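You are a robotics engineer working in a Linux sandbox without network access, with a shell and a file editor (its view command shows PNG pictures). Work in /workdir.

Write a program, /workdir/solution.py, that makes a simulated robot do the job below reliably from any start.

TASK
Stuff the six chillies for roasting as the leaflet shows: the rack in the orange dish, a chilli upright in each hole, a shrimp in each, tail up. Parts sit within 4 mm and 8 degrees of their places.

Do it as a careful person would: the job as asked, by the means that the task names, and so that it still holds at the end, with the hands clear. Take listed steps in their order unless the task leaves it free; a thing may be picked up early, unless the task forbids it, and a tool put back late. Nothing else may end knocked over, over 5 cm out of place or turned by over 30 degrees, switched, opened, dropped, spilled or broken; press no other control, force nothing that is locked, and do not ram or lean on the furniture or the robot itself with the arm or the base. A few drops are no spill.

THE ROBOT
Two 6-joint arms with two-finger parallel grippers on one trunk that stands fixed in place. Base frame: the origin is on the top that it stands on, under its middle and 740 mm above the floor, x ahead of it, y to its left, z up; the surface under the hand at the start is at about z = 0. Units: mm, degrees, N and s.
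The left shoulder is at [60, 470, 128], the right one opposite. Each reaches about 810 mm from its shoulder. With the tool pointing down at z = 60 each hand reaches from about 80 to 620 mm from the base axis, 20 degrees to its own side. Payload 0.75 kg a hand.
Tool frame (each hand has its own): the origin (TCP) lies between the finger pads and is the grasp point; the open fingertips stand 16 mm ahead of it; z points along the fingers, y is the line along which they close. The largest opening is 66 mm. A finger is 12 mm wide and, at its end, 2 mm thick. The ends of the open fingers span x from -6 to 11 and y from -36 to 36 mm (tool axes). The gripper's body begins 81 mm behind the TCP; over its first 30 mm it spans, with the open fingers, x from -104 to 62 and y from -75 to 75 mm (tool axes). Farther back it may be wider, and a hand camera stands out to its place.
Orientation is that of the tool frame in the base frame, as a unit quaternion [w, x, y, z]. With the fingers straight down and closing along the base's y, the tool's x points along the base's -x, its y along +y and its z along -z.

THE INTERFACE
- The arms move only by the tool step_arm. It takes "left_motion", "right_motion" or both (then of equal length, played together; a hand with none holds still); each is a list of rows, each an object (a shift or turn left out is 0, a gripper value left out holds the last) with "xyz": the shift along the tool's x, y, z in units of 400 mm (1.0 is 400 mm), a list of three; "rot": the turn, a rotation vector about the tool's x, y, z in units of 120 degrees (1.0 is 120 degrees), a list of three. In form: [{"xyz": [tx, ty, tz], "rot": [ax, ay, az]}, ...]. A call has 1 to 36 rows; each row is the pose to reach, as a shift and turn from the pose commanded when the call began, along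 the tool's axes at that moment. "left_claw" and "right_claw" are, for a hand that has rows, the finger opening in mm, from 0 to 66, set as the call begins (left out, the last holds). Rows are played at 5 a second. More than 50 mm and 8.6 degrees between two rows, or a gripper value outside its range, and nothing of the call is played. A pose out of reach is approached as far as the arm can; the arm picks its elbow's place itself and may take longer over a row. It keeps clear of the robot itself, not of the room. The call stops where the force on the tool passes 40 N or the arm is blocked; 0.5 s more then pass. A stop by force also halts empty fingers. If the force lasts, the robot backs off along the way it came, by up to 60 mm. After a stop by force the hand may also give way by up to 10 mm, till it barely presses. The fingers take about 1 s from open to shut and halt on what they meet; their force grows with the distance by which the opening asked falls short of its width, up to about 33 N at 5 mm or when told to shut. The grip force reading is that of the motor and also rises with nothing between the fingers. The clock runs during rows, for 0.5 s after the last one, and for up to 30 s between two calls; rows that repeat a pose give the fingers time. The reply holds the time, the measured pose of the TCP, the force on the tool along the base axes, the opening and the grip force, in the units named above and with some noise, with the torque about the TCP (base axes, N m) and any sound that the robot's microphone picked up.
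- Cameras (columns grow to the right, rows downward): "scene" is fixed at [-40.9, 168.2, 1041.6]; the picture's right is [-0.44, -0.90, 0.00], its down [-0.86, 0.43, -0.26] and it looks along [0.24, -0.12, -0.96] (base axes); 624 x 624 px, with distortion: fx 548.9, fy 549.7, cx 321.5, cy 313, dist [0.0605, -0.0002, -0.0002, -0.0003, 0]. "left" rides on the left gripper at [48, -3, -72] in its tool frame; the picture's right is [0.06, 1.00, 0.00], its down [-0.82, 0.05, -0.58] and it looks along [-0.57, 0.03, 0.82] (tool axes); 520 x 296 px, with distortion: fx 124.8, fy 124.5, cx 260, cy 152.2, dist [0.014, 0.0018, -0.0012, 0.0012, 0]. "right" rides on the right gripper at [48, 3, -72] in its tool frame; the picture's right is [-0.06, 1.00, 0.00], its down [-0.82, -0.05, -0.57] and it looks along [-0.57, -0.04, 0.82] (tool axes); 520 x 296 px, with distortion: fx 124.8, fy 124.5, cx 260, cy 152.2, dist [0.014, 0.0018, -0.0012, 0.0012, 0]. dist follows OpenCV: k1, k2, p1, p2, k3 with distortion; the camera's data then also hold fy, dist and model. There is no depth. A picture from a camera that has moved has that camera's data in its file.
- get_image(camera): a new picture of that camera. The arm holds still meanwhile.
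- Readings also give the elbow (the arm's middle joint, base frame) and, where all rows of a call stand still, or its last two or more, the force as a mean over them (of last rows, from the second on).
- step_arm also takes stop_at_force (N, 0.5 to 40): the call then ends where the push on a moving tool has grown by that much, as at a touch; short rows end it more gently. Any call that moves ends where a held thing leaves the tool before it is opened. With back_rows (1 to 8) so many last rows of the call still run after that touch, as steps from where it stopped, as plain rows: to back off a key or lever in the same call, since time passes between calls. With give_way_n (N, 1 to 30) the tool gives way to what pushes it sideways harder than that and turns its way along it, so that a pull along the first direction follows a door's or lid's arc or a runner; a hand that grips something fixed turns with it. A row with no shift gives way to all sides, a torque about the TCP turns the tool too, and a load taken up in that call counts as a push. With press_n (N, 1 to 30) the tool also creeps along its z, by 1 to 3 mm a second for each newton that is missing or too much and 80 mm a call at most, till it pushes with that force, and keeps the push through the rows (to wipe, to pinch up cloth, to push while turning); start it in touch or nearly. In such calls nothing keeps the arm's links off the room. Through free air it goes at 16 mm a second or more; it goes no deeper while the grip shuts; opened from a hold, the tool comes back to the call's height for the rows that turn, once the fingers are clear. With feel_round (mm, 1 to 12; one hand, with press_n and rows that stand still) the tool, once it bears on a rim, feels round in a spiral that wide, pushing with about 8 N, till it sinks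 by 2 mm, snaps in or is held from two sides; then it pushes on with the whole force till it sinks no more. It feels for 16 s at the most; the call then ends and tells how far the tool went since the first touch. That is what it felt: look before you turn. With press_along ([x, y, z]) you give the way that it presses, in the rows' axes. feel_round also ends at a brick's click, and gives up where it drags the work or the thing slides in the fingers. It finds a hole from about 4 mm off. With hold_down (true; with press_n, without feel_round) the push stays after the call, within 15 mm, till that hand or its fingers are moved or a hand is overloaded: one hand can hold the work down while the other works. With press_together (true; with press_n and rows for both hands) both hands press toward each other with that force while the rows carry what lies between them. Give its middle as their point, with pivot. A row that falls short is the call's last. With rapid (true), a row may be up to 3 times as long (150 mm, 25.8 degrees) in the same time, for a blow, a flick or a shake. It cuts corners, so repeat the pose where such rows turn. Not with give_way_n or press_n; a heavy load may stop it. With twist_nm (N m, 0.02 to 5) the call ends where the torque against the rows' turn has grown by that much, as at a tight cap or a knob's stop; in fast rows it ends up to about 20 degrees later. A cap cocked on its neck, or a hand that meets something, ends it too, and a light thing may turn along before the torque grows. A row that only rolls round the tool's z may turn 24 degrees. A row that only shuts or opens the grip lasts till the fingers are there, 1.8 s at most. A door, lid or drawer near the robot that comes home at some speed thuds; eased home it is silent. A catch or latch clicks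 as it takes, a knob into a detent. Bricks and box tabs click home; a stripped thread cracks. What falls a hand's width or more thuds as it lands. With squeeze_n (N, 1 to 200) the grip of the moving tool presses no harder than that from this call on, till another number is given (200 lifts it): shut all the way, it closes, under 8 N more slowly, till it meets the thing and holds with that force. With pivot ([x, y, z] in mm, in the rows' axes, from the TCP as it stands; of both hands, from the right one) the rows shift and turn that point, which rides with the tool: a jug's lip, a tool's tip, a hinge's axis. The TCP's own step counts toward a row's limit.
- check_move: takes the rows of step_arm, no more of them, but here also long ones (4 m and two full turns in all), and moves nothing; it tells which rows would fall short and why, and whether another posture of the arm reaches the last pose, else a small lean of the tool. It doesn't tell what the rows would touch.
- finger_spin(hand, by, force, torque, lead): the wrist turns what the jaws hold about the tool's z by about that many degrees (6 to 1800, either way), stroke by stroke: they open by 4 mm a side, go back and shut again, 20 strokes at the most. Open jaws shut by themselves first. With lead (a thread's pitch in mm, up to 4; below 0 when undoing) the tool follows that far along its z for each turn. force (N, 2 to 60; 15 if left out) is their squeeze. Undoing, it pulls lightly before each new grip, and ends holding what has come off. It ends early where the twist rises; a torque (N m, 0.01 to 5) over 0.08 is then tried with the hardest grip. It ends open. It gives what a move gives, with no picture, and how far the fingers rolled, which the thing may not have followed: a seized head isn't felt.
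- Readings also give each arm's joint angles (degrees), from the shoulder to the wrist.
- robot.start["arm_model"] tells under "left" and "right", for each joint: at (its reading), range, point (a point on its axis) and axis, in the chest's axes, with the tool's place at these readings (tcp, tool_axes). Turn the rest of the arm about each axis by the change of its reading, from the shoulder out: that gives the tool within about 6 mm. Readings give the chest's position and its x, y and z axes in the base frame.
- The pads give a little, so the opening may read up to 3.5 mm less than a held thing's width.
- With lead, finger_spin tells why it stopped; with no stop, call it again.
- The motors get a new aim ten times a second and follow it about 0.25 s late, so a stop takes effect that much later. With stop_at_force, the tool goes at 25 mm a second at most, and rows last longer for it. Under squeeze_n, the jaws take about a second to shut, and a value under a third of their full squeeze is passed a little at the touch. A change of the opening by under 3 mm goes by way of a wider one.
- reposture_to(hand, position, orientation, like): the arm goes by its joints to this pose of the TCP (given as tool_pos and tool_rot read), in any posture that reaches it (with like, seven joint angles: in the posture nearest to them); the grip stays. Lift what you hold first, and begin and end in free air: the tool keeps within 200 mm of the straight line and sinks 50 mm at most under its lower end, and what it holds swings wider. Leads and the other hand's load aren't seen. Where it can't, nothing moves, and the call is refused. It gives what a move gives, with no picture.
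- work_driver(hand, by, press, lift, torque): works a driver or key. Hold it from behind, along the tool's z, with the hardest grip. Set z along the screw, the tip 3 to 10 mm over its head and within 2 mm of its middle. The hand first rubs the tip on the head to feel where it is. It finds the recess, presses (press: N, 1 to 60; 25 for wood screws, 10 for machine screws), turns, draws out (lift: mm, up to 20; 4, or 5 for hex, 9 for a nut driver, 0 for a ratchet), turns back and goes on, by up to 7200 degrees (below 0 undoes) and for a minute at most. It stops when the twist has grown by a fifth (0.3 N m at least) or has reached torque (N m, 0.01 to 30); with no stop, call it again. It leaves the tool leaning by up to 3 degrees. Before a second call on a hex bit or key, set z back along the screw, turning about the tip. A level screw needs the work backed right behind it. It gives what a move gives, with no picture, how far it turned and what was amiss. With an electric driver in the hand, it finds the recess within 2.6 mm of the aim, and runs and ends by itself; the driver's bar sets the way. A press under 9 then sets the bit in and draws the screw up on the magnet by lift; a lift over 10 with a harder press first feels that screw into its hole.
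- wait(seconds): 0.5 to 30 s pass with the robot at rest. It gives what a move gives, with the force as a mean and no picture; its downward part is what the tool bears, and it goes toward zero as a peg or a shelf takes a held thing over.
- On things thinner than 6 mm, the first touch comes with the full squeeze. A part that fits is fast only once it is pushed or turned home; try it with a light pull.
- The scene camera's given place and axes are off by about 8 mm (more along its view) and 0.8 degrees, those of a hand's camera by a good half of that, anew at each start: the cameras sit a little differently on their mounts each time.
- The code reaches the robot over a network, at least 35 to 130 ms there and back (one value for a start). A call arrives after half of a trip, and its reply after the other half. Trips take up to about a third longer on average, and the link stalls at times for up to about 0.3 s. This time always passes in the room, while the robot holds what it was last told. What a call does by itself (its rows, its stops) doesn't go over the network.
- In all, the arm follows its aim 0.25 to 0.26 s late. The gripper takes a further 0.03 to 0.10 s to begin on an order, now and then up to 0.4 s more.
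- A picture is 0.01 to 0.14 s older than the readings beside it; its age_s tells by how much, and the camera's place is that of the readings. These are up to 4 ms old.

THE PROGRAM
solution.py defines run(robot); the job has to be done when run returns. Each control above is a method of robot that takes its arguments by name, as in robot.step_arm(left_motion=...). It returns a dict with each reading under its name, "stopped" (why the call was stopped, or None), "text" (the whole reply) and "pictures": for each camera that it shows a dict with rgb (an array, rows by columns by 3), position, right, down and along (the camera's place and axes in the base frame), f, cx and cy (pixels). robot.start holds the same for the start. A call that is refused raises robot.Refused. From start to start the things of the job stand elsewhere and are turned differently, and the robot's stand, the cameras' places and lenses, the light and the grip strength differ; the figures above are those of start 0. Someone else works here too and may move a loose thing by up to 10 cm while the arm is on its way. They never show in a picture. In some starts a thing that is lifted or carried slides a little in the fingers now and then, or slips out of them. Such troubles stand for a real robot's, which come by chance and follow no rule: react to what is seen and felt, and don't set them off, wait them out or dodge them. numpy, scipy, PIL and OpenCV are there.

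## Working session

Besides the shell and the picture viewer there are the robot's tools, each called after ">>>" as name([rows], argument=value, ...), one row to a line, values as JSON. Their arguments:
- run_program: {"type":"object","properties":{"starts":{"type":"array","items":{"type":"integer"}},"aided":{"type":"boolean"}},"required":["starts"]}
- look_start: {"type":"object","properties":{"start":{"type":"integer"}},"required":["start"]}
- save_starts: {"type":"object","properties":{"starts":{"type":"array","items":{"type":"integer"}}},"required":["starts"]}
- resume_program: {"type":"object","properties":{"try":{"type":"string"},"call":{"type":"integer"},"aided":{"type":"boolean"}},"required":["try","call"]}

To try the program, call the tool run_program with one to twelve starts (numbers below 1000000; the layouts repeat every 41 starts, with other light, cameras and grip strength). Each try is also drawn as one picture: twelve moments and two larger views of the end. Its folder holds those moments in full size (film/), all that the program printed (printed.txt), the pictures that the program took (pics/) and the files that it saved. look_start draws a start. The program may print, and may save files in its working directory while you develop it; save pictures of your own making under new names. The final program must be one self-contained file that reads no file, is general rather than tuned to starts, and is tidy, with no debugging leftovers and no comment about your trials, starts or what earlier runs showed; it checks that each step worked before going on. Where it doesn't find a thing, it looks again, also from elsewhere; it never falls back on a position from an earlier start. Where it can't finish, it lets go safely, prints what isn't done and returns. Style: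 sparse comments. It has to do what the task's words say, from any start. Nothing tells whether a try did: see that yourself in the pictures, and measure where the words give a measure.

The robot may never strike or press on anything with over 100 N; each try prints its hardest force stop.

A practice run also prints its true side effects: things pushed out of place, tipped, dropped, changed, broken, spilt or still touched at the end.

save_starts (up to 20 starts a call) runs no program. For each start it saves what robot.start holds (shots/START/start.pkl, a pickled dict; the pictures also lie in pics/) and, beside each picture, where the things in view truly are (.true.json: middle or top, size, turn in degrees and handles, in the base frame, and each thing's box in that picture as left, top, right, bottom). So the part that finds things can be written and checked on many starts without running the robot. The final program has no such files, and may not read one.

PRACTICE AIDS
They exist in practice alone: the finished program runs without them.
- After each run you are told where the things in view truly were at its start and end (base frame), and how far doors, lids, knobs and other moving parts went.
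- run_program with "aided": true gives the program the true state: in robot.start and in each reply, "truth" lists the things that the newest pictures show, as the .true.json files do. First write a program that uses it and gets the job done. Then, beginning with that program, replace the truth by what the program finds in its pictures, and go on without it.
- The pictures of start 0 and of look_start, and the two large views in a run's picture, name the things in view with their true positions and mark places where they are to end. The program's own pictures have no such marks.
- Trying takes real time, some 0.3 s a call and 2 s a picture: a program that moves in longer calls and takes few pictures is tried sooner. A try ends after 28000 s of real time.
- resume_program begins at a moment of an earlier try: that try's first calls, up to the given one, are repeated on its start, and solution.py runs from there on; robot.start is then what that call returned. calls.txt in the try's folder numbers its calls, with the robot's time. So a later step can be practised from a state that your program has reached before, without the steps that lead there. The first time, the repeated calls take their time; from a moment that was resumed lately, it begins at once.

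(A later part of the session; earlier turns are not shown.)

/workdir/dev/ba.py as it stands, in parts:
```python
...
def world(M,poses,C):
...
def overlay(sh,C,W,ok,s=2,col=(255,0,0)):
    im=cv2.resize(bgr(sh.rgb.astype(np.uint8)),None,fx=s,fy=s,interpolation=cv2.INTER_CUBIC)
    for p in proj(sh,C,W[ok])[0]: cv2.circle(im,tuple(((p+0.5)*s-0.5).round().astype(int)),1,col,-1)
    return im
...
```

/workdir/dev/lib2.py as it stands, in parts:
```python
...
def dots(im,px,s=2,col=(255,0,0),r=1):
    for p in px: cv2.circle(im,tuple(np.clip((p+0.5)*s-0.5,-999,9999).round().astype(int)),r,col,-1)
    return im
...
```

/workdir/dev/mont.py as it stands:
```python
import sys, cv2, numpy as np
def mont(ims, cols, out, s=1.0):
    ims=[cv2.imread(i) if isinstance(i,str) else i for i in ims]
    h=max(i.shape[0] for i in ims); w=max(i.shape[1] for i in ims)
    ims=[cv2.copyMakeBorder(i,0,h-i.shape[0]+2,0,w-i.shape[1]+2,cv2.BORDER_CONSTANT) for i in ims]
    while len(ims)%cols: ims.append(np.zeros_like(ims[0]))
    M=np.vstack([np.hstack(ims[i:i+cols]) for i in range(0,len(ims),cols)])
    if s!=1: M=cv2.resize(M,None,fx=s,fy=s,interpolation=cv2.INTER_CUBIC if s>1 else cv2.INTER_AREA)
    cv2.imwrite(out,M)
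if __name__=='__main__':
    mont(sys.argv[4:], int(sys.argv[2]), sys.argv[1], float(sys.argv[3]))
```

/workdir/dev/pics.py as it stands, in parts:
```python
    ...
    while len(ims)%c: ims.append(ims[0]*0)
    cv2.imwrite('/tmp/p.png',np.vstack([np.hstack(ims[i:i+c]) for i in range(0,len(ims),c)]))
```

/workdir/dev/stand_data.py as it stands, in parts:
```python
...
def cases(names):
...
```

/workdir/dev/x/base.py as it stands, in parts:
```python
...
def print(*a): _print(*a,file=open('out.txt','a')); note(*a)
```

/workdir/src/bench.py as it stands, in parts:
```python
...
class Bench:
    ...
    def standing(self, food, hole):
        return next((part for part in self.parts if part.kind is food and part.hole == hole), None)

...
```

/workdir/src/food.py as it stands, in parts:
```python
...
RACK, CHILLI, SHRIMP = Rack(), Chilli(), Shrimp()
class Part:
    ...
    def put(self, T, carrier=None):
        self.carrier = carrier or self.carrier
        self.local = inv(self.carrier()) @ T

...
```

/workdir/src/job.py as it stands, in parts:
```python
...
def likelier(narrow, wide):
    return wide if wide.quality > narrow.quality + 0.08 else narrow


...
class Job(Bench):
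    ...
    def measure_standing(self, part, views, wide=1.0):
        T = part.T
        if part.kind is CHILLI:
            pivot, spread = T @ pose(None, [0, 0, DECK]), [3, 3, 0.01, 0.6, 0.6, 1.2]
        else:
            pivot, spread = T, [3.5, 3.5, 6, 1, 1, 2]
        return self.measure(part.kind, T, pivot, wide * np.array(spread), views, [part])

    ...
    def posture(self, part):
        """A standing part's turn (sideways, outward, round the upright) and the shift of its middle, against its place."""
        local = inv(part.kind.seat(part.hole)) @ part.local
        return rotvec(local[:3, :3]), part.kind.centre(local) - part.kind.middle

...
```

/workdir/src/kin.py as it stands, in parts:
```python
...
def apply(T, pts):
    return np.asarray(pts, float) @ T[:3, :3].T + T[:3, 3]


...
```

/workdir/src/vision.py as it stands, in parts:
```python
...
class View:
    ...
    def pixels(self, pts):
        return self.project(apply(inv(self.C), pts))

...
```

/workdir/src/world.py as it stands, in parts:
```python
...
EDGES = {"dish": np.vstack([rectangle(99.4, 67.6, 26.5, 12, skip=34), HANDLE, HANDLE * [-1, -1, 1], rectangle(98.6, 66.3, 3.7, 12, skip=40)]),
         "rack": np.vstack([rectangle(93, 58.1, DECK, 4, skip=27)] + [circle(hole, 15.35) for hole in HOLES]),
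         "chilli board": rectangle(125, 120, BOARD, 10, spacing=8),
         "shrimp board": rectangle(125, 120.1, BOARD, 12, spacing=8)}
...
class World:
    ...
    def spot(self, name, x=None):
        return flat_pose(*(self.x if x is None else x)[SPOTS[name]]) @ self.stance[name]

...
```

```bash
cd /workdir; cat src/kin.py src/room.py src/plan.py; cat dev/hooks.py dev/snap.py dev/stand_data.py dev/x/base.py dev/x/e1.py
```

```text
from collections import namedtuple
from contextlib import suppress
from copy import copy
from dataclasses import dataclass
from functools import cached_property, partial
from itertools import chain, product

import cv2
import numpy as np
from scipy import ndimage
from scipy.spatial.distance import cdist
from scipy.spatial.transform import Rotation

UP = np.array([0.0, 0.0, 1.0])


# ---------------------------------------------------------------- geometry

def unit(v):
    v = np.asarray(v, float)
    return v / np.linalg.norm(v, axis=-1, keepdims=True)


def rot(vec_deg):
    return cv2.Rodrigues(np.radians(np.asarray(vec_deg, float)))[0]


def rotvec(R):
    return Rotation.from_matrix(R).as_rotvec(degrees=True)


def pose(R=None, p=(0, 0, 0)):
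    T = np.eye(4)
    if R is not None:
        T[:3, :3] = R
    T[:3, 3] = p
    return T


def inv(T):
    return pose(T[:3, :3].T, -T[:3, :3].T @ T[:3, 3])


def apply(T, pts):
    return np.asarray(pts, float) @ T[:3, :3].T + T[:3, 3]


def shifted(T, d):
    return pose(T[:3, :3], T[:3, 3] + d)


def raised(T, mm):
    return shifted(T, mm * UP)


def heading(deg):
    return np.array([np.cos(np.radians(deg)), np.sin(np.radians(deg)), 0.0])


def bearing(v):
    return float(np.degrees(np.arctan2(v[1], v[0])))


def wrap(deg, period=360.0):
    return (deg + period / 2) % period - period / 2


def angle(a, b):
    return float(np.degrees(np.arccos(np.clip(unit(a) @ unit(b), -1, 1))))


def flat_pose(x, y, yaw, z=0.0):
    return pose(rot([0, 0, yaw]), [x, y, z])


def tool_axes(head, lean):
    """Fingers down, the tool's x along `head`, the fingers swung toward it by `lean`."""
    return rot([0, 0, head]) @ rot([0, -lean, 0]) @ np.diag([1.0, -1.0, -1.0])


def blend(A, B, s):
    turn = rotvec(A[:3, :3].T @ B[:3, :3])
    return pose(A[:3, :3] @ rot(turn * s), A[:3, 3] + (B[:3, 3] - A[:3, 3]) * s)


def gap(A, B):
    return np.linalg.norm(A[:3, 3] - B[:3, 3]), np.linalg.norm(rotvec(A[:3, :3].T @ B[:3, :3]))


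# -------------------------------------------------------------- kinematics

UPPER, FORE, HAND, KINK = 305.9, 300.0, 199.7, 11.31
LIMITS = np.array([[-175, 175], [-104, 70], [2, 178], [-175, 175], [-105, 126], [-175, 175]], float)
FLANGE = np.array([[0, 0, 1], [0, 1, 0], [-1, 0, 0]], float)


class Chain:
    def __init__(self, side):
        s = 1.0 if side == "left" else -1.0
        self.shoulder = np.array([60.0, 470.0 * s, 128.0])
        self.signs = np.array([-s, 1, 1, -s, 1, -s])

    def frames(self, q):
        a = np.asarray(q, float) * self.signs
        R1 = rot([0, 0, a[0]])
        elbow = self.shoulder + R1 @ rot([0, a[1] + KINK, 0]) @ [0, 0, UPPER]
        R3 = R1 @ rot([0, a[1] + a[2] - 90, 0])
        wrist = elbow + R3[:, 0] * FORE
        R6 = R3 @ rot([a[3], 0, 0]) @ rot([0, a[4], 0]) @ rot([a[5], 0, 0])
        return elbow, wrist, pose(R6 @ FLANGE, wrist + R6[:, 0] * HAND)

    def forward(self, q):
        return self.frames(q)[2]

    def axes(self, q):
        """Each joint's axis and a point on it."""
        a = np.asarray(q, float) * self.signs
        elbow, wrist, T = self.frames(q)
        R1 = rot([0, 0, a[0]])
        R4 = R1 @ rot([0, a[1] + a[2] - 90, 0]) @ rot([a[3], 0, 0])
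        ways = np.array([UP, R1[:, 1], R1[:, 1], R4[:, 0], R4[:, 1], T[:3, 2]]) * self.signs[:, None]
        return ways, np.array([self.shoulder, self.shoulder, elbow, wrist, wrist, wrist])

    def weight(self, q, load=0.0):
        """The torque on each joint, in N m, of the arm's own weight and of a load in kg."""
        ways, points = self.axes(q)
        elbow, wrist, T = self.frames(q)
        places = np.array([(self.shoulder + elbow) / 2, (elbow + wrist) / 2, wrist, apply(T, [-10, 0, -115]), apply(T, [4, 0, 15])])
        carried = np.array([0.8, 0.35, 0.45, 0.75, load]) * (np.arange(6)[:, None] <= [1, 2, 2, 5, 5])
        lever = np.einsum("jm,jmk->jk", carried, places[None] - points[:, None])
        return (lever[:, 0] * ways[:, 1] - lever[:, 1] * ways[:, 0]) * 0.0098

    def nearest(self, T, q):
        """The joint angles near q that give this pose."""
        q = np.array(q, float)
        for _ in range(3):
            ways, points = self.axes(q)
            now = self.forward(q)
            J = np.vstack([np.radians(np.cross(ways, now[:3, 3] - points)).T, 3 * ways.T])
            miss = np.r_[T[:3, 3] - now[:3, 3], 3 * rotvec(T[:3, :3] @ now[:3, :3].T)]
            q += np.linalg.solve(J.T @ J + 0.01 * np.eye(6), J.T @ miss)
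        return q

    def solve(self, T):
        w = T[:3, 3] - T[:3, 2] * HAND - self.shoulder
        d = np.linalg.norm(w)
        if not 120 < d < UPPER + FORE - 8:
            return None
        bend = np.degrees(np.arccos((d * d - UPPER ** 2 - FORE ** 2) / (2 * UPPER * FORE)))
        inner = np.degrees(np.arccos((d * d + UPPER ** 2 - FORE ** 2) / (2 * d * UPPER)))
        a = [bearing(w), np.degrees(np.arccos(w[2] / d)) - inner - KINK, bend + KINK]
        M = (rot([0, 0, a[0]]) @ rot([0, a[1] + a[2] - 90, 0])).T @ T[:3, :3] @ FLANGE.T
        wrist = np.degrees([np.arctan2(M[1, 0], -M[2, 0]), np.arccos(np.clip(M[0, 0], -1, 1)), np.arctan2(M[0, 1], M[0, 2])])
        return np.r_[a, wrist] * self.signs if wrist[1] > 8 else None


# --------------------------------------------------------------- clearance

def finger_points(opening):
    back = np.array([0, 6, 12, 19, 26, 34, 42, 52, 62, 74, 86, 97.0])
    lo, hi = -0.7 - 0.37 * back, 9.5 + 0.2 * back
    inner, outer = 0.1 * back, 1.5 + 0.41 * back
    ring = [np.c_[lo + (hi - lo) * u, opening / 2 + y, 16 - back] for u in (0, 0.5, 1) for y in (inner, outer)]
    one = np.vstack(ring)
    return np.vstack([one, one * [1, -1, 1]])


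HAND_BALLS = np.array(
    [[x, y, -97, 17] for x in (-20, 12) for y in (-50, -25, 0, 25, 50)]
    + [[x, y, z, 15] for x, z in ((-92, -108), (-72, -100), (-80, -122), (-48, -112)) for y in (-10, 10)]
    + [[48, 0, -72, 17], [40, 0, -92, 15], [0, 0, -130, 38], [0, 0, -165, 35], [0, 0, -200, 42]], float)


FINGERS = len(finger_points(0))


def hand_balls(opening):
    return np.vstack([np.c_[finger_points(opening), np.zeros(FINGERS)], HAND_BALLS])


def arm_balls(arm, q, balls):
    elbow, wrist, T = arm.chain.frames(q + arm.error[ZEROS])
    F = arm.foot(arm.error)
    T = F @ T
    fore = wrist + (elbow - wrist) * np.linspace(0.15, 1, 6)[:, None]
    return np.vstack([np.c_[apply(T, balls[:, :3]), balls[:, 3]], np.c_[fore, np.full(6, 42.0)]])


def shaded(eye, pts, balls, both_ways=False):
    """Which points have one of these balls between them and the eye."""
    rays, spots = unit(pts - eye), balls[:, :3] - eye
    along = rays @ spots.T
    hit = (spots * spots).sum(1) - along ** 2 < np.maximum(balls[:, 3], 0) ** 2
    return (hit & (both_ways | (along < np.linalg.norm(pts - eye, axis=1)[:, None]))).any(axis=1)


def placed(T, balls, margin=0.0):
    return np.c_[apply(T, balls[:, :3]), balls[:, 3] + margin]


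class Room:
    """Boxes, balls and round posts that stand in the way of a hand or of a line of sight."""

    def __init__(self):
        self.boxes, self.posts, self.balls = [], [], np.zeros((0, 4))

    def box(self, T, low, high):
        low, high = np.asarray(low, float), np.asarray(high, float)
        self.boxes.append((inv(T), (low + high) / 2, (high - low) / 2))

    def add(self, balls):
        self.balls = np.vstack([self.balls, balls])

    def gaps(self, balls):
        pts = balls[:, :3]
        d = pts[:, 2].copy()
        beyond = [np.abs(apply(Ti, pts) - middle) - half for Ti, middle, half in self.boxes]
        beyond += [np.c_[np.hypot(pts[:, 0] - x, pts[:, 1] - y) - radius, pts[:, 2] - top] for x, y, radius, top in self.posts]
        for e in beyond:
            d = np.minimum(d, np.linalg.norm(np.maximum(e, 0), axis=1) + np.minimum(e.max(axis=1), 0))
        if len(self.balls):
            d = np.minimum(d, (cdist(pts, self.balls[:, :3]) - self.balls[:, 3]).min(axis=1))
        return d - balls[:, 3]

    def hides(self, eye, pts):
        hidden = shaded(eye, pts, self.balls + [0, 0, 0, 2])
        for Ti, middle, half in self.boxes:
            start = apply(Ti, eye) - middle
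            ray = apply(Ti, pts) - middle - start + 1e-9
            a, b = (-half - start) / ray, (half - start) / ray
            enter, leave = np.minimum(a, b).max(axis=1), np.maximum(a, b).min(axis=1)
            hidden |= (enter < leave) & (enter > 0) & (enter < 1)
        return hidden


# ---------------------------------------------------------------- planning

def pad(depth):
    """The middle of the finger pads, this far from their tips, in the tool's frame."""
    return np.array([4.4 - 0.085 * depth, 0, 16 - depth])


def tool_at(axes, point, depth):
    return pose(axes, point - axes @ pad(depth))


def side_grips(hold, T, leans):
    """Poses of the tool, in a lying part's frame, with the fingers leaning toward its lower end."""
    H = T @ hold.frame
    across = hold.aside * unit(np.cross(UP, H[:3, 2]))
    return {(way, side, lean): inv(T) @ tool_at(tool_axes(bearing(-way * H[:3, 2]), way * lean), H[:3, 3] + side * across, hold.depth)
            for way in (1, -1) for side in ((1, -1) if hold.aside else (0,)) for lean in leans}


def top_grips(hold):
    """Leans and poses of the tool, in a standing part's frame."""
    return [(lean, tool_at(tool_axes(head, lean), hold.frame[:3, 3], hold.depth)) for head in (0, 180) for lean in hold.leans]


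def backed(T, mm):
    return shifted(T, -mm * T[:3, 2])


def clearance(arm, room, q, balls):
    return room.gaps(arm_balls(arm, q, balls)).min()


def strain(q):
    """Zero in easy postures, growing toward a straight wrist, a straight elbow and the joints' ends."""
    near = [35 - q[4], q[4] - 108, 45 - q[2], abs(q[3]) - 120, abs(q[5]) - 150]
    return float((np.maximum(near, 0) ** 2).sum() / 60)


def ease(arm, room, poses, opening, jump=50):
    """How well the arm takes the worst of these poses: zero at best, minus infinity where it can't."""
    worst, balls, last = 0.0, hand_balls(opening), None
    for T in poses:
        q = arm.solve(T)
        if q is None or (last is not None and np.abs(q - last).max() > jump):
            return -np.inf
        gaps = room.gaps(arm_balls(arm, q, balls))
        fingers, body = gaps[:FINGERS].min(), gaps[FINGERS:].min()
        if fingers < 1 or body < 4:
            return -np.inf
        worst, last = min(worst, 2 * min(fingers - 5, 0) + min(body - 15, 0) - strain(q)), q
    return worst


STRIDE = np.array([9, 9, 8, 4, 4, 2.0])  # roughly the hand's travel in mm for a degree of each joint


def grown_route(seeds, is_clear, rounds=300):
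    """Grow two random trees toward each other; each node is kept as the way to it from its root."""
    rng, trees = np.random.default_rng(0), [list(ways) for ways in seeds]
    ends = [tree[0][0] for tree in trees]
    low = np.maximum(np.min(ends, axis=0) - 40, [-170, -95, 25, -170, 20, -170])
    high = np.minimum(np.max(ends, axis=0) + 40, [170, 60, 165, 170, 120, 170])

    def extend(tree, target, steps):
        way = min(tree, key=lambda way: np.abs(way[-1] - target) @ STRIDE)
        for _ in range(steps):
            share = min(1, 120 / (np.abs(target - way[-1]) @ STRIDE + 1e-9))
            q = way[-1] + share * (target - way[-1])
            if not is_clear(way[-1], q):
                break
            way = way + [q]
            tree.append(way)
            if share == 1:
                return way, True
        return way, False

    for k in range(rounds):
        one, _ = extend(trees[k % 2], rng.uniform(low, high), 3)
        other, met = extend(trees[1 - k % 2], one[-1], 30)
        if met:
            route = other + one[-2::-1] if k % 2 else one + other[-2::-1]
            kept = [0]
            while kept[-1] < len(route) - 1:
                later = range(len(route) - 1, kept[-1], -1)
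                kept.append(next((i for i in later if is_clear(route[kept[-1]], route[i])), kept[-1] + 1))
            return [route[i] for i in kept]
    return None


def find_route(arm, room, goal, balls):
    """Joint angles to pass on the way to `goal`; None if no way is clear."""
    start = arm.q
    ends = [(arm.chain.forward(q)[:3, 3], clearance(arm, room, q, balls) - 2) for q in (start, goal)]

    def lifted(q, by):
        higher = arm.solve(shifted(arm.tool(q), by * UP), 2.0)
        return q if higher is None else higher

    def leg_is_clear(need, a, b):
        """Near its ends a route makes do with the room that they have, and it dips no lower than they lie."""
        n = int(np.ceil(np.abs(b - a) @ STRIDE / 25))
        for i in range(n):
            q = a + (b - a) * (i + 0.5) / n
            here = arm.chain.forward(q)[:3, 3]
            wanted = min(need, *(free + 0.2 * np.linalg.norm(here - end) for end, free in ends))
            if here[2] < min(100, *(end[2] - 5 for end, _ in ends)) or clearance(arm, room, q, balls) < wanted:
                return False
        return True

    routes = [[start, goal]]
    for by in (30, 70, 120):
        a, b = lifted(start, by), lifted(goal, by)
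        routes += [[start, lifted((start + goal) / 2, by), goal], [start, a, b, goal], [start, a, lifted((a + b) / 2, by), b, goal]]
    for need in (20, 10):
        is_clear = partial(leg_is_clear, need)
        route = next((route for route in routes if all(map(is_clear, route, route[1:]))), None)
        if route is None:
            seeds = [[[q]] + [[q, lifted(q, by)] for by in (30, 70) if is_clear(q, lifted(q, by))] for q in (start, goal)]
            route = grown_route(seeds, is_clear)
        if route is not None:
            return route[1:]
    return None


def gaze(arm, room, balls, target, distance, head, toward=0.0, slant=0.0, tip=0.0):
    """Joint angles that put `target` high in the picture, or `tip` degrees lower, as near to the wish as the arm allows."""
    away = unit((target - arm.chain.shoulder) * [1, 1, 0])
    wish = np.tan(np.radians(slant)) * heading(toward) - UP
    options = [(2 * abs(out) + 2 * abs(1 - scale) + abs(turn) / 60, out, scale, turn)
               for out in (0, 0.2, -0.2, 0.4, -0.4, 0.7, 1.0) for scale in (1, 0.85, 1.15, 0.7, 1.4) for turn in (0, 30, -30, 60, -60, 180)]
    for _, out, scale, turn in sorted(options):
        z = unit(wish + out * away)
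        y = unit(np.cross(z, heading(head + turn)))
        R = np.c_[np.cross(y, z), y, z] @ rot([0, tip, 0])
        q = arm.solve(pose(R, target - scale * distance * z - R @ [56, 0, -72]), 8.0)
        if q is not None and strain(q) < 3 and clearance(arm, room, q, balls) > 25:
            return q
    return None

# ---- dev hooks
import pickle, time, traceback
np.set_printoptions(precision=1, suppress=True, linewidth=220)
LIMIT=1400; LOG=[]; TR=[]; STATE={'truth':None,'t':0,'depth':0}
TN={'dish':'roasting dish','rack':'chilli rack','chilli board':'chilli board','shrimp board':'shrimp board'}
def note(*a):
    TR.append(f"{len(LOG)-1:4d} {STATE['t']:5.0f}s "+' '*STATE['depth']+' '.join(str(x) for x in a))
def strip(d):
    d=dict(d)
    if d.get('pictures'): d['pictures']={k:{a:b for a,b in p.items() if a!='rgb'} for k,p in d['pictures'].items()}
    return d
class Rec:
    def __init__(s,r): s.r=r; s.start=r.start; s.Refused=r.Refused; LOG.append(('start',None,strip(r.start)))
    def __getattr__(s,n):
        def f(**k):
            if len(LOG)>LIMIT: raise RuntimeError('call limit')
            try: d=getattr(s.r,n)(**k)
            except s.Refused as e:
                LOG.append((n,k,{'refused':str(e)})); note('REFUSED',n,e); raise
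            LOG.append((n,k,strip(d))); STATE['t']=d.get('t',STATE['t'])
            if n=='get_image': STATE['truth']=d.get('truth')
            if d.get('stopped'): note('STOPPED',d['stopped'])
            for line in d['text'].split('\n'):
                if any(w in line for w in('sound','heard','thud','short','click')) and n!='check_move': note('TEXT',line[:200])
            return d
        return f
def show(x):
    if isinstance(x,Arm): return x.side
    if isinstance(x,Part): return f'<{x.kind.name} {x.hole} {(x.kind.centre(x.T) if x.kind is not RACK else x.T[:3,3])}>'
    if isinstance(x,(Food,Rack)): return x.name
    if isinstance(x,Plan): return f'Plan({x.score:.0f},{show(x.arm)},{show(x.part)}'+(',wall' if getattr(x.how,'aside',0) else '')+')'
    if isinstance(x,Fit): return f'Fit(n{x.count},q{x.quality:.2f})'
    if isinstance(x,(bool,int,str,type(None),np.bool_)): return str(x)
    if isinstance(x,float): return f'{x:.2f}'
    if isinstance(x,np.ndarray): return str(x) if x.ndim==1 else f'@{x[:3,3]}'
    return '_'
def traced(cls,name,before=True,after=None):
    if not hasattr(cls,name): return
    f=getattr(cls,name)
    def g(self,*a,**k):
        if before: note(name,*[show(x) for x in a])
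        STATE['depth']+=1; t0=time.process_time()
        try: r=f(self,*a,**k)
        except Setback as e:
            note('SETBACK in',name,e); raise
        finally: STATE['depth']-=1
        if after: after(self,r,time.process_time()-t0,*a)
        return r
    setattr(cls,name,g)
def true_centre(part): return apply(part.T,(0,0,36) if part.kind is CHILLI else (18,0,32))
def versus(part):
    if part.kind is RACK: ts=[t for t in STATE['truth'] or [] if t['name']==TN['rack']]; c=apply(part.T,[0,0,35])
    else: ts=[t for t in STATE['truth'] or [] if part.kind.name in t['name'] and t['name'][0] in 'hw']; c=true_centre(part)
    if not ts: return f'{c}'
    t=min(ts,key=lambda t:np.linalg.norm(c-t['centre']))
    return f"{c} err {c-t['centre']} tilt {angle(part.T[:3,2],UP):.1f}/{t['tilt']} yaw {bearing(part.T[:3,0]):.0f}/{t['yaw']}"
SNAPS={}
def carrier_name(J,p):
    c=p.carrier
    for a in J.arms:
        if a.held is p: return a.side
    return c.args[0] if isinstance(c,partial) else None
def hold_index(p): return None if p.hold is None else -1 if p.hold is p.kind.top else p.kind.sides.index(p.hold)
def state_of(J):
    W=J.world
    return dict(x=W.x.copy(),P=W.P.copy(),stance=dict(W.stance),fallen=J.fallen,known=set(W.known),leaflet=J.leaflet.copy(),charted=J.charted,seated=J.seated,doubted=set(J.doubted),
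        arms=[(a.q.copy(),a.opening,a in J.parked,a.command.copy(),a.way.copy(),a.lag.gain.copy(),a.lag.cov.copy(),a.load) for a in J.arms],
        parts=[(p.kind.name,p.hole,p.local.copy(),carrier_name(J,p),hold_index(p)) for p in J.parts],truth=STATE['truth'],
        done=[(f.name,h) for f,h in J.done],unchecked=set(J.unchecked))
def load_state(J,s):
    W=J.world; W.keep(s['x'].copy(),s['P'].astype(float)); W.stance=dict(s['stance']) if 'stance' in s else {n:pose(None,[0,0,h]) for n,h in s['height'].items()}; J.fallen=s.get('fallen',False); W.known=set(s['known'])
    J.leaflet,J.charted,J.seated,J.doubted,J.unchecked=s['leaflet'],s['charted'],s['seated'],set(s['doubted']),set(s['unchecked'])
    K={'rack':RACK,'chilli':CHILLI,'shrimp':SHRIMP}; J.done={(K[f],h) for f,h in s['done']}
    for a,(q,o,p,c,w,g,cov,load) in zip(J.arms,s['arms']):
        a.q,a.opening,a.command,a.way,a.lag.gain,a.lag.cov,a.load=q,o,c,w,g.copy(),cov.copy(),load
        if p: J.parked.add(a)
    for kn,hole,local,car,hi in s['parts']:
        arm=next((a for a in J.arms if a.side==car),None)
        p=Part(K[kn],(lambda a=arm:a.T) if arm else J.carrier(car),pose()); p.local=local; p.hole=hole; J.parts.append(p)
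        p.hold=None if hi is None else p.kind.top if hi==-1 else p.kind.sides[hi]
        if arm: arm.held=p
    J.truth=s['truth']
def snap(J,view):
    s=state_of(J); s['P']=s['P'].astype('f4'); s['view']=(view.arm.side,view.q.copy(),view.C.copy(),set(view.shown)); SNAPS[len(LOG)-1]=s
MARKS={}
def after_look(J,view,dt,arm):
    snap(J,view)
    o=[]
    for n in sorted(view.shown):
        t=[t for t in STATE['truth'] or [] if t['name']==TN[n]]; x=J.world.x[SPOTS[n]]
        o.append(n[:2]+(str(np.r_[x[:2]-t[0]['centre'][:2],wrap(x[2]-t[0]['yaw'],180)]) if t else ''))
    note('look',arm.side,arm.T[:3,3],*o,'DOUBT' if J.doubted else '',*J.doubted,f'{dt:.1f}s')
def hook():
    def marked(name):
        f=getattr(Job,name)
        def g(J,*a):
            MARKS[len(LOG)-1]=state_of(J); return f(J,*a)
        setattr(Job,name,g)
    for n in 'fetch inspect turn straighten seat_rack'.split(): marked(n)
    for n in 'survey locate search lift_rack bring_rack lower_rack seat_rack fetch lay_down deliver stand inspect regrip straighten turn release lift_out fill recover close_on withdraw lose give_up audit peer confirm'.split(): traced(Job,n)
    traced(Job,'look',False,after_look)
    traced(Job,'admit',False,lambda J,r,dt,v,n: r and note('admit',n,J.world.x[SPOTS[n]],f'{dt:.1f}s'))
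    for n in 'plan_rack plan_fetch plan_regrip plan_rest'.split(): traced(Job,n,False,lambda J,r,dt,*a,n=n:note(n,show(r),f'{dt:.1f}s'))
    traced(Job,'is_crooked',False,lambda J,r,dt,p:note('crooked',p.kind.name,r,*J.posture(p)))
    traced(Job,'best_stop',False,lambda J,r,dt,*a: J.holder() and note('best_stop',r))
    global fit
    real_fit=fit
    def fit(outline,guess,*a,**k):
        r=real_fit(outline,guess,*a,**k); STATE.setdefault('fits',[]).append(f'n{r.count},q{r.quality:.2f},{gap(r.T,guess)[0]:.0f}mm,{gap(r.T,guess)[1]:.0f}d'); return r
    def fits(): return ' '.join(STATE.pop('fits',[]))
    traced(Job,'measure_held',False,lambda J,r,dt,*v: note('held',r,versus(v[0].arm.held),fits()))
    traced(Job,'review',False,lambda J,r,dt,v,food,*a: note('review',food.name,J.count(food),*([versus(a[0])] if a and a[0] is not None else []),fits(),f'{dt:.1f}s'))
    def mis(J,r,dt):
        T=STATE['truth'] or []; a,b=[next((t['centre'][:2] for t in T if t['name']==TN[n]),[np.nan]*2) for n in('rack','dish')]
        note('misfit',show(float(r)),J.world.x[SPOTS['rack']]-J.world.x[SPOTS['dish']],'true',np.subtract(a,b),fits())
    traced(Job,'rack_misfit',False,mis)
    def insp(J,r,dt,hole):
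        note('fits',fits())
        for food in(CHILLI,SHRIMP):
            p=J.standing(food,hole)
            if p: note('stands',food.name,versus(p),'posture',*J.posture(p))
    traced(Job,'inspect',False,insp)
    traced(Job,'reach',False,lambda J,r,dt,arm,T,*a: note('reach',T[:3,3],'miss',r,'F',np.array(arm.reply[arm.side+'_force']),'o',arm.opening))
    traced(Job,'travel',False,lambda J,r,dt,arm,q: note('travel',arm.side,q.round(),f'{dt:.1f}s'))
    traced(Arm,'grip',False,lambda A,r,dt,*a: note('grip',*a,'->',r))
hook()
real_run=run
def run(robot):
    try: real_run(Rec(robot))
    except Exception: print(traceback.format_exc()[-1200:]); note(traceback.format_exc())
    finally:
        pickle.dump(LOG,open('log.pkl','wb')); pickle.dump(SNAPS,open('snaps.pkl','wb')); pickle.dump(MARKS,open('marks.pkl','wb')); open('trace.txt','w').write('\n'.join(TR)+'\n')
        print('calls',len(LOG),'t',STATE['t'])
import os; os.environ['PARTS']='kin arm room vision shapes world food plan bench job'
exec(open('/workdir/dev/lib2.py').read()); cv2.setNumThreads(1)
from pics import picfiles,rundir
from functools import lru_cache
@lru_cache(4)
def loaded(name):
    d=rundir(name); return pickle.load(open(d+'/log.pkl','rb')),pickle.load(open(d+'/snaps.pkl','rb')),picfiles(d)
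_h=open('/workdir/dev/hooks.py').read(); exec(_h[_h.index('def load_state'):_h.index('def snap(')])
def restore(name,call):
    """The Job as it stood right after this look, and the view."""
    L,S,F=loaded(name); J=Job(Fake(L[0][2])); load_state(J,S[call])
    return J,view_at(J,name,call)
def view_at(J,name,call):
    L,S,F=loaded(name); side,q,C,shown=S[call]['view']; arm=next(a for a in J.arms if a.side==side)
    keep=arm.q,arm.opening; arm.q,arm.opening=S[call]['arms'][J.arms.index(arm)][:2]
    v=View(arm,dict(L[call][2]['pictures'][side],rgb=cv2.imread(F[call])[...,::-1])); v.C,v.shown=C,shown; arm.q,arm.opening=keep
    J.views[arm]=v
    return v
def overlay(view,kind,T,s=3,col=(255,0,0),im=None):
    im=big(view,s) if im is None else im
    e,_=kind.outline(apply(inv(T),view.C[:3,3])); return dots(im,view.pixels(apply(T,e[:,0])),s,col)
exec(open('/workdir/dev/snap.py').read())
def cases(names):
    for name in names:
        tr=open(rundir(name)+'/trace.txt').read().split('\n'); S=loaded(name)[1]; begin=None
        for l in tr:
            w=l.split()
            if len(w)>3 and w[2]=='inspect': begin,hole=int(w[0]),int(w[3])
            if len(w)>2 and w[2]=='fits' and begin is not None:
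                calls=[k for k in sorted(S) if begin<k<=int(w[0]) and 'rack' in S[k]['view'][3]]
                if len(calls)<2: continue
                J,_=restore(name,calls[-1]); views=[view_at(J,name,k) for k in calls]
                r=[t for k in calls for t in S[k]['truth'] if t['name']=='chilli rack'][-1]; a=np.radians(r['yaw']); X=np.array([np.cos(a),np.sin(a)]); X*=np.sign(-X[1]); Y=np.array([-X[1],X[0]])
                s=1 if hole<3 else -1; H=np.array(r['centre'][:2])+HOLES[hole][0]*X+HOLES[hole][1]*Y; tc=ts=None
                for t in [t for k in calls for t in S[k]['truth']]:
                    c=np.array(t['centre']); yaw=np.radians(t['yaw'])
                    if t['name'][0]=='h' and np.linalg.norm(c[:2]-H)<12: tc=dict(tilt=t['tilt'],z=c[2])
                    if t['name'][0]=='w' and c[2]>50 and np.linalg.norm(c[:2]-20*np.array([np.cos(yaw),np.sin(yaw)])-H)<20:
                        ts=dict(tilt=t['tilt'],spin=wrap(t['yaw']-bearing(s*Y)),out=(c[:2]-H)@Y*s-18,sd=-s*(c[:2]-H)@X,z=c[2])
                yield name,calls,J,views,hole,tc,ts

def truth_of(J,hole,T=None):
    T=T or STATE['truth']; r=[t for t in T if t['name']=='chilli rack']
    if r: STATE['rack']=r[0]
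    rack=STATE['rack']; a=np.radians(rack['yaw']); X=np.array([np.cos(a),np.sin(a)]); X*=np.sign(-X[1]); Y=np.array([-X[1],X[0]])
    s=1 if hole<3 else -1; H=np.array(rack['centre'][:2])+HOLES[hole][0]*X+HOLES[hole][1]*Y; o=''
    for t in T:
        c=np.array(t['centre'])
        if t['name'][0]=='h' and np.linalg.norm(c[:2]-H)<12: o+=f" C t{t['tilt']} z{c[2]:.0f}"
    for t in T:
        c=np.array(t['centre']); w=np.radians(t['yaw'])
        if t['name'][0]=='w' and np.linalg.norm(c[:2]-20*np.array([np.cos(w),np.sin(w)])-H)<20:
            spin=(t['yaw']-np.degrees(np.arctan2(*(s*Y)[::-1]))+180)%360-180
            o+=f" | S t{t['tilt']} spin{spin:.0f} out{(c[:2]-H)@Y*s-18:.1f} sd{(c[:2]-H)@X:.1f} z{c[2]:.0f}"
    return o
def peek(J,hole,label,cam='scene'):
    J.robot.get_image(camera=cam); print(f"{label}:{truth_of(J,hole)}")
_print=print
def print(*a): _print(*a,file=open('out.txt','a')); note(*a)

def variant(J,hole,L,dx,lean,height):
    global LEAN
    label=f'L{L} dx{dx} lean{lean} h{height}'; print(label)
    if L is not None:
        LEAN=L; J.straighten(J.standing(CHILLI,hole)); J.inspect(hole); print('  straightened',truth_of(J,hole),'est',J.posture(J.standing(CHILLI,hole))[0])
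    part=J.standing(SHRIMP,hole)
    arm,_=J.regrip(part,[(0,[J.berth(SHRIMP,hole)])])
    head=part.local[:3,3]
    J.reach(arm,raised(J.berth(SHRIMP,hole),9)@inv(part.local),5,1.2,head)
    was=part.local; ok=J.measure_held(J.look(arm)); head=part.local[:3,3]
    T=J.berth(SHRIMP,hole)@pose(rot([0,lean,0]),[dx,0,0])
    J.reach(arm,raised(T,6)@inv(part.local),3,1.0,head)
    peek(J,hole,f'  above(seen {ok} {rotvec(was[:3,:3].T@part.local[:3,:3])})',arm.side)
    m=J.reach(arm,raised(T,height)@inv(part.local),2,free=False)
    peek(J,hole,f'  down miss {m} F{arm.force}',arm.side)
    J.place(J.let_go(arm,'rack'),hole)
    peek(J,hole,'  open',arm.side)
    J.withdraw(arm)
    J.robot.wait(seconds=30); J.robot.wait(seconds=30)
    J.inspect(hole)
    print(f"{STATE['t']:.0f}s   after:{truth_of(J,hole)} est C{J.posture(J.standing(CHILLI,hole))[0]} S{J.posture(part)[0]}")
LISTS=[[(0,0,0,1),(None,3,0,1),(None,0,-4,0),(None,0,0,-5),(0,4,2,-3),(None,2,0,-12)],
       [(4,0,0,0),(None,3,3,0),(None,5,0,0),(4,3,-3,-3),(None,0,0,-10),(7,3,3,0)]]
LIMIT=480
def real_run(robot):
    global LEAN
    J=Job(robot); J.survey()
    for food in (CHILLI,SHRIMP): J.persist(J.search,food)
    if not J.persist(J.seat_rack): return
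    LEAN=0.0; hole=J.order(SHRIMP)[2]
    J.persist(J.fill,CHILLI,hole)
    crooked=J.is_crooked
    J.is_crooked=lambda p: p.kind is SHRIMP and abs(J.posture(p)[0][2])>25
    J.persist(J.fill,SHRIMP,hole)
    print('first',truth_of(J,hole))
    for v in LISTS[int(J.world.x[SPOTS['shrimp board']][1]>0)]:
        try: variant(J,hole,*v)
        except Setback as e: print('setback',e); J.recover(); J.inspect(hole)
```

```bash
cd /workdir; ls; ls start0 start0/pics; ls runs | tail -20; cat runs/024_start52/out.txt | head -60; ls runs/024_start52
```

```text
__pycache__
dev
pics
runs
shots
solution.py
src
start0
v
start0:
pics

start0/pics:
000_left.json
000_left.png
000_right.json
000_right.png
000_scene.json
000_scene.png
021_start2
021_start3
021_start47
021_start49
021_start5
021_start51
021_start52
022_start17
023_start2
023_start3
023_start47
023_start49
023_start5
023_start52
024_start2
024_start3
024_start47
024_start52
024_start7
024_start9
first  C t0 z40 | S t11 spin0 out3.8 sd-5.6 z70
L0 dx0 lean0 h1
  straightened  C t1 z40 | S t9 spin2 out4.9 sd-3.6 z69 est [-2.3  2.7  0. ]
  above(seen True [-1.2 -1.   0.2]): C t0 z40 | S t3 spin0 out1.0 sd-1.4 z75
  down miss [-0.3 -0.2  0. ] F[ 0.6 -0.3  0.5]: C t0 z40 | S t3 spin0 out0.0 sd-0.4 z71
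  open: C t2 z40 | S t12 spin0 out6.1 sd1.3 z67
344s   after: C t2 z40 | S t12 spin0 out6.1 sd1.3 z67 est C[-0.3  3.9 -0.1] S[ 0.7 10.6 -0.3]
LNone dx3 lean0 h1
  above(seen True [-0.1  0.2  0.3]): C t0 z40 | S t6 spin0 out4.1 sd0.4 z74
  down miss [1.6 0.2 2. ] F[ 0.3 -0.1  0.7]: C t2 z40 | S t5 spin0 out6.0 sd-0.7 z71
  open: C t2 z40 | S t7 spin1 out6.0 sd-0.7 z68
436s   after: C t2 z40 | S t7 spin1 out6.0 sd-0.7 z68 est C[-1.9  4.3 -0. ] S[-1.3  9.3  1.1]
LNone dx0 lean-4 h0
  above(seen True [ 0.4 -1.9 -0.6]): C t0 z40 | S t1 spin0 out-1.0 sd-1.3 z77
  down miss [-0.8 -0.2 -0.5] F[1.4 1.3 2.6]: C t1 z40 | S t1 spin0 out-2.0 sd-1.3 z70
  open: C t6 z40 | S t16 spin-2 out7.2 sd2.2 z65
526s   after: C t6 z40 | S t16 spin-2 out7.2 sd2.2 z65 est C[-0.3  7.4 -0.1] S[ 0.6 13.8 -2.8]
LNone dx0 lean0 h-5
  above(seen True [-0.2  1.   0.3]): C t4 z40 | S t8 spin0 out4.1 sd0.4 z74
  down miss [-0.1 -0.   3.7] F[-0.2 -1.3  5.6]: C t5 z40 | S t8 spin0 out3.0 sd-0.5 z67
  open: C t6 z40 | S t16 spin1 out7.1 sd1.2 z65
619s   after: C t6 z40 | S t16 spin1 out7.1 sd1.2 z65 est C[ 0.   7.8 -0.2] S[ 1.6 14.7  0.2]
L0 dx4 lean2 h-3
  straightened  C t1 z40 | S t11 spin2 out5.1 sd1.4 z67 est [-1.   2.9  0. ]
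  above(seen True [-0.4 -0.5 -0. ]): C t0 z40 | S t6 spin0 out7.0 sd-0.7 z74
  down miss [ 0.5 -0.5  2.3] F[ 1.2 -0.3  9. ]: C t2 z40 | S t6 spin0 out6.0 sd-0.7 z68
  open: C t1 z40 | S t6 spin0 out7.1 sd0.2 z68
736s   after: C t1 z40 | S t6 spin0 out7.1 sd0.2 z68 est C[-1.6  4.3  0. ] S[-0.9  9.2  1. ]
LNone dx2 lean0 h-12
  above(seen True [ 0.1 -1.7 -0.6]): C t0 z40 | S t4 spin-1 out4.0 sd-0.6 z75
  down miss [ 3.8  2.3 10.6] F[ 1.3  0.4 15.8]: C t3 z40 | S t7 spin-2 out3.9 sd-2.7 z68
  open: C t5 z40 | S t12 spin1 out6.1 sd1.2 z66
826s   after: C t5 z40 | S t11 spin0 out7.1 sd1.1 z67 est C[ 2.7  8.2 -0.2] S[ 2.  10.6  0.7]
calls 298 t 826.3
calls.txt
film
film.png
log.pkl
marks.pkl
out.txt
pics
printed.txt
snaps.pkl
solution.py
trace.txt
```

View /workdir/start0/pics/000_scene.png

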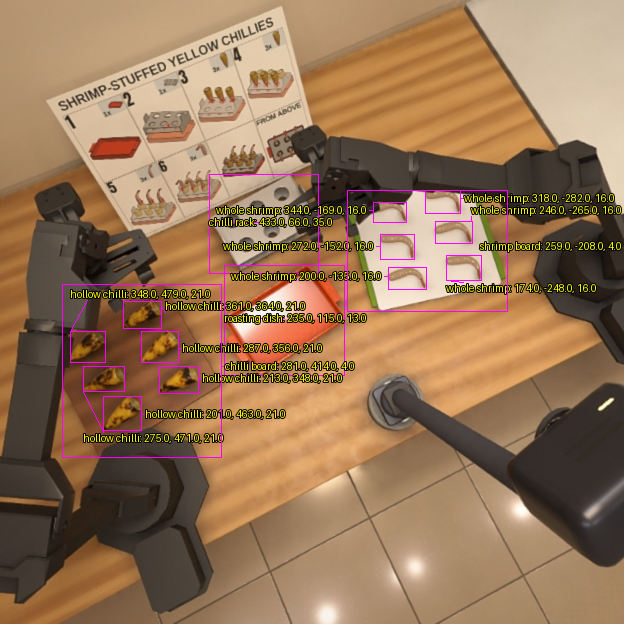

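```bash
cd /workdir; export OMP_NUM_THREADS=1; cat dev/lib2.py | head -60; cat > /tmp/o1.py <<'E'
import sys; sys.path.insert(0,'/workdir/dev')
exec(open('/workdir/dev/stand_data.py').read())
rows=[]
for i,(name,calls,J,views,hole,tc,ts) in enumerate(cases(['024_52','024_3'])):
    c,s=J.standing(CHILLI,hole),J.standing(SHRIMP,hole)
    print(i,name,calls,hole,tc,ts)
E
python3 /tmp/o1.py
```

```text
import pickle, sys, glob, json, os, time
sys.path.insert(0,'/workdir/dev')
from mont import mont
for f in os.environ.get('PARTS','kin arm room vision world').split(): exec(open(f'/workdir/src/{f}.py').read())
np.set_printoptions(precision=2, suppress=True, linewidth=200)
TN={'dish':'roasting dish','rack':'chilli rack','chilli board':'chilli board','shrimp board':'shrimp board'}
def bgr(a): return np.ascontiguousarray(np.clip(a,0,255).astype(np.uint8)[...,::-1])
def tpose(t): return flat_pose(t['centre'][0],t['centre'][1],t['yaw'])
def named(tr,n): return [t for t in tr if t['name']==n]
class Fake:
    def __init__(s,start): s.start=start
def events(run):
    """yields (index, kind, side, data)"""
    LOG=pickle.load(open(f'/workdir/runs/{run}/log.pkl','rb'))
    for i,e in enumerate(LOG):
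        if len(e)==4: yield i,{'start':'start','step':'step','pic':'pic'}[e[0]],e[1],e[3]
        elif e[0]=='start': yield i,'start',None,e[2]
        elif e[0]=='get_image': yield i,'pic',e[1]['camera'],e[2]
        else: yield i,'step',None,e[2]
def big(view,s=2): return cv2.resize(bgr(view.rgb),None,fx=s,fy=s,interpolation=cv2.INTER_CUBIC)
def dots(im,px,s=2,col=(255,0,0),r=1):
    for p in px: cv2.circle(im,tuple(np.clip((p+0.5)*s-0.5,-999,9999).round().astype(int)),r,col,-1)
    return im
def rectify(view,T,z,hx,hy,res):
    xs=np.arange(-hx,hx,res); ys=np.arange(hy,-hy,-res)
    P=np.stack([*np.meshgrid(xs,ys),np.full((len(ys),len(xs)),z)],-1)
    return bgr(cv2.remap(view.rgb,view.pixels(apply(T,P)).astype(np.float32),None,cv2.INTER_CUBIC))
0 024_52 [97, 99] 2 {'tilt': 1, 'z': np.float64(40.0)} None
1 024_52 [121, 123] 2 {'tilt': 0, 'z': np.float64(40.0)} {'tilt': 11, 'spin': 0.0, 'out': np.float64(3.7603593053384863), 'sd': np.float64(5.586131022914315), 'z': np.float64(70.0)}
2 024_52 [138, 140] 2 {'tilt': 1, 'z': np.float64(40.0)} {'tilt': 9, 'spin': 2.0, 'out': np.float64(4.863660752578948), 'sd': np.float64(3.641207909648111), 'z': np.float64(69.0)}
3 024_52 [163, 165] 2 {'tilt': 2, 'z': np.float64(40.0)} {'tilt': 12, 'spin': 0.0, 'out': np.float64(6.1239700685482426), 'sd': np.float64(-1.2996038078818142), 'z': np.float64(67.0)}
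4 024_52 [188, 190] 2 {'tilt': 2, 'z': np.float64(40.0)} {'tilt': 7, 'spin': 1.0, 'out': np.float64(6.0192981560623515), 'sd': np.float64(0.6976552616273335), 'z': np.float64(68.0)}
5 024_52 [210, 212] 2 {'tilt': 6, 'z': np.float64(40.0)} {'tilt': 16, 'spin': -2.0, 'out': np.float64(7.174935559545759), 'sd': np.float64(-2.245897386393444), 'z': np.float64(65.0)}
6 024_52 [235, 237] 2 {'tilt': 6, 'z': np.float64(40.0)} {'tilt': 16, 'spin': 1.0, 'out': np.float64(7.122599603302817), 'sd': np.float64(-1.2472678516388704), 'z': np.float64(65.0)}
7 024_52 [250, 252] 2 {'tilt': 1, 'z': np.float64(40.0)} {'tilt': 11, 'spin': 2.0, 'out': np.float64(5.125340533793668), 'sd': np.float64(-1.3519397641247581), 'z': np.float64(67.0)}
8 024_52 [273, 275] 2 {'tilt': 1, 'z': np.float64(40.0)} {'tilt': 6, 'spin': 0.0, 'out': np.float64(7.070263647059871), 'sd': np.float64(-0.24863831688429663), 'z': np.float64(68.0)}
9 024_52 [295, 297] 2 {'tilt': 5, 'z': np.float64(40.0)} {'tilt': 11, 'spin': 0.0, 'out': np.float64(7.062292807143045), 'sd': np.float64(-1.1486757926156905), 'z': np.float64(67.0)}
10 024_3 [112, 114] 2 {'tilt': 0, 'z': np.float64(40.0)} None
11 024_3 [134, 136] 2 {'tilt': 1, 'z': np.float64(40.0)} {'tilt': 14, 'spin': -3.0, 'out': np.float64(-2.941370241260726), 'sd': np.float64(4.618351078050877), 'z': np.float64(74.0)}
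12 024_3 [148, 150] 2 {'tilt': 1, 'z': np.float64(40.0)} {'tilt': 14, 'spin': -4.0, 'out': np.float64(-2.423732151055683), 'sd': np.float64(2.68649942547274), 'z': np.float64(74.0)}
13 024_3 [177, 179] 2 {'tilt': 1, 'z': np.float64(40.0)} {'tilt': 7, 'spin': -2.0, 'out': np.float64(4.924737077293852), 'sd': np.float64(-1.5561412616465444), 'z': np.float64(68.0)}
14 024_3 [199, 201] 2 {'tilt': 1, 'z': np.float64(40.0)} {'tilt': 4, 'spin': -1.0, 'out': np.float64(4.665918032191332), 'sd': np.float64(-0.590215435357476), 'z': np.float64(69.0)}
15 024_3 [221, 223] 2 {'tilt': 2, 'z': np.float64(40.0)} {'tilt': 12, 'spin': 0.0, 'out': np.float64(5.373024813377874), 'sd': np.float64(0.634529436034113), 'z': np.float64(66.0)}
16 024_3 [250, 252] 2 {'tilt': 2, 'z': np.float64(40.0)} {'tilt': 11, 'spin': 0.0, 'out': np.float64(5.890662903582918), 'sd': np.float64(-1.2973222165440228), 'z': np.float64(67.0)}
17 024_3 [264, 266] 2 {'tilt': 1, 'z': np.float64(40.0)} {'tilt': 10, 'spin': -1.0, 'out': np.float64(4.665918032191332), 'sd': np.float64(-0.5902154353574752), 'z': np.float64(67.0)}
18 024_3 [289, 291] 2 {'tilt': 5, 'z': np.float64(40.0)} {'tilt': 8, 'spin': -1.0, 'out': np.float64(6.1494819486854375), 'sd': np.float64(-2.263248042833092), 'z': np.float64(67.0)}
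19 024_3 [315, 317] 2 {'tilt': 6, 'z': np.float64(40.0)} {'tilt': 11, 'spin': 1.0, 'out': np.float64(7.115407774974507), 'sd': np.float64(-2.0044289977305714), 'z': np.float64(67.0)}
```

```bash
cd /workdir; export OMP_NUM_THREADS=1; cat > /tmp/o2.py <<'E'
import sys; sys.path.insert(0,'/workdir/dev')
exec(open('/workdir/dev/stand_data.py').read())
ims=[]
for i,(name,calls,J,views,hole,tc,ts) in enumerate(cases(['024_52','024_3'])):
    if i not in (0,8,14): continue
    c,s=J.standing(CHILLI,hole),J.standing(SHRIMP,hole)
    for p in (s,c):
        if p: p.put(likelier(*(J.measure_standing(p,views,w) for w in (1,2.5))).T); print(i,p.kind.name,*J.posture(p))
    for v in views:
        S=5; im=overlay(v,CHILLI,c.T,S,(255,0,0))
        if s: overlay(v,SHRIMP,s.T,S,(0,160,0),im)
        dots(im,v.pixels(apply(J.world.spot('rack'),EDGES['rack'][:,0])),S,(255,0,255))
        u,w=(v.pixels(apply(c.T,[0,0,72]))*S).astype(int)
        im=cv2.copyMakeBorder(im,300,300,300,300,cv2.BORDER_CONSTANT)
        ims.append(im[w+300-230:w+300+230,u+300-260:u+300+260])
cv2.imwrite('/tmp/p.png',np.vstack([np.hstack(ims[k::2]) for k in (0,1)]))
E
python3 /tmp/o2.py
```

```text
0 chilli [ 0.11  1.32 -0.  ] [0.41 0.38 0.34]
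8 shrimp [-0.88  9.17  1.04] [ 5.66  0.69 -1.47]
8 chilli [-1.61  4.33  0.01] [ 0.44 -0.06  0.56]
14 shrimp [-0.02  5.75 -1.03] [ 3.25 -0.57 -0.26]
14 chilli [ 0.1   3.75 -0.04] [ 0.44  0.07 -0.04]
```

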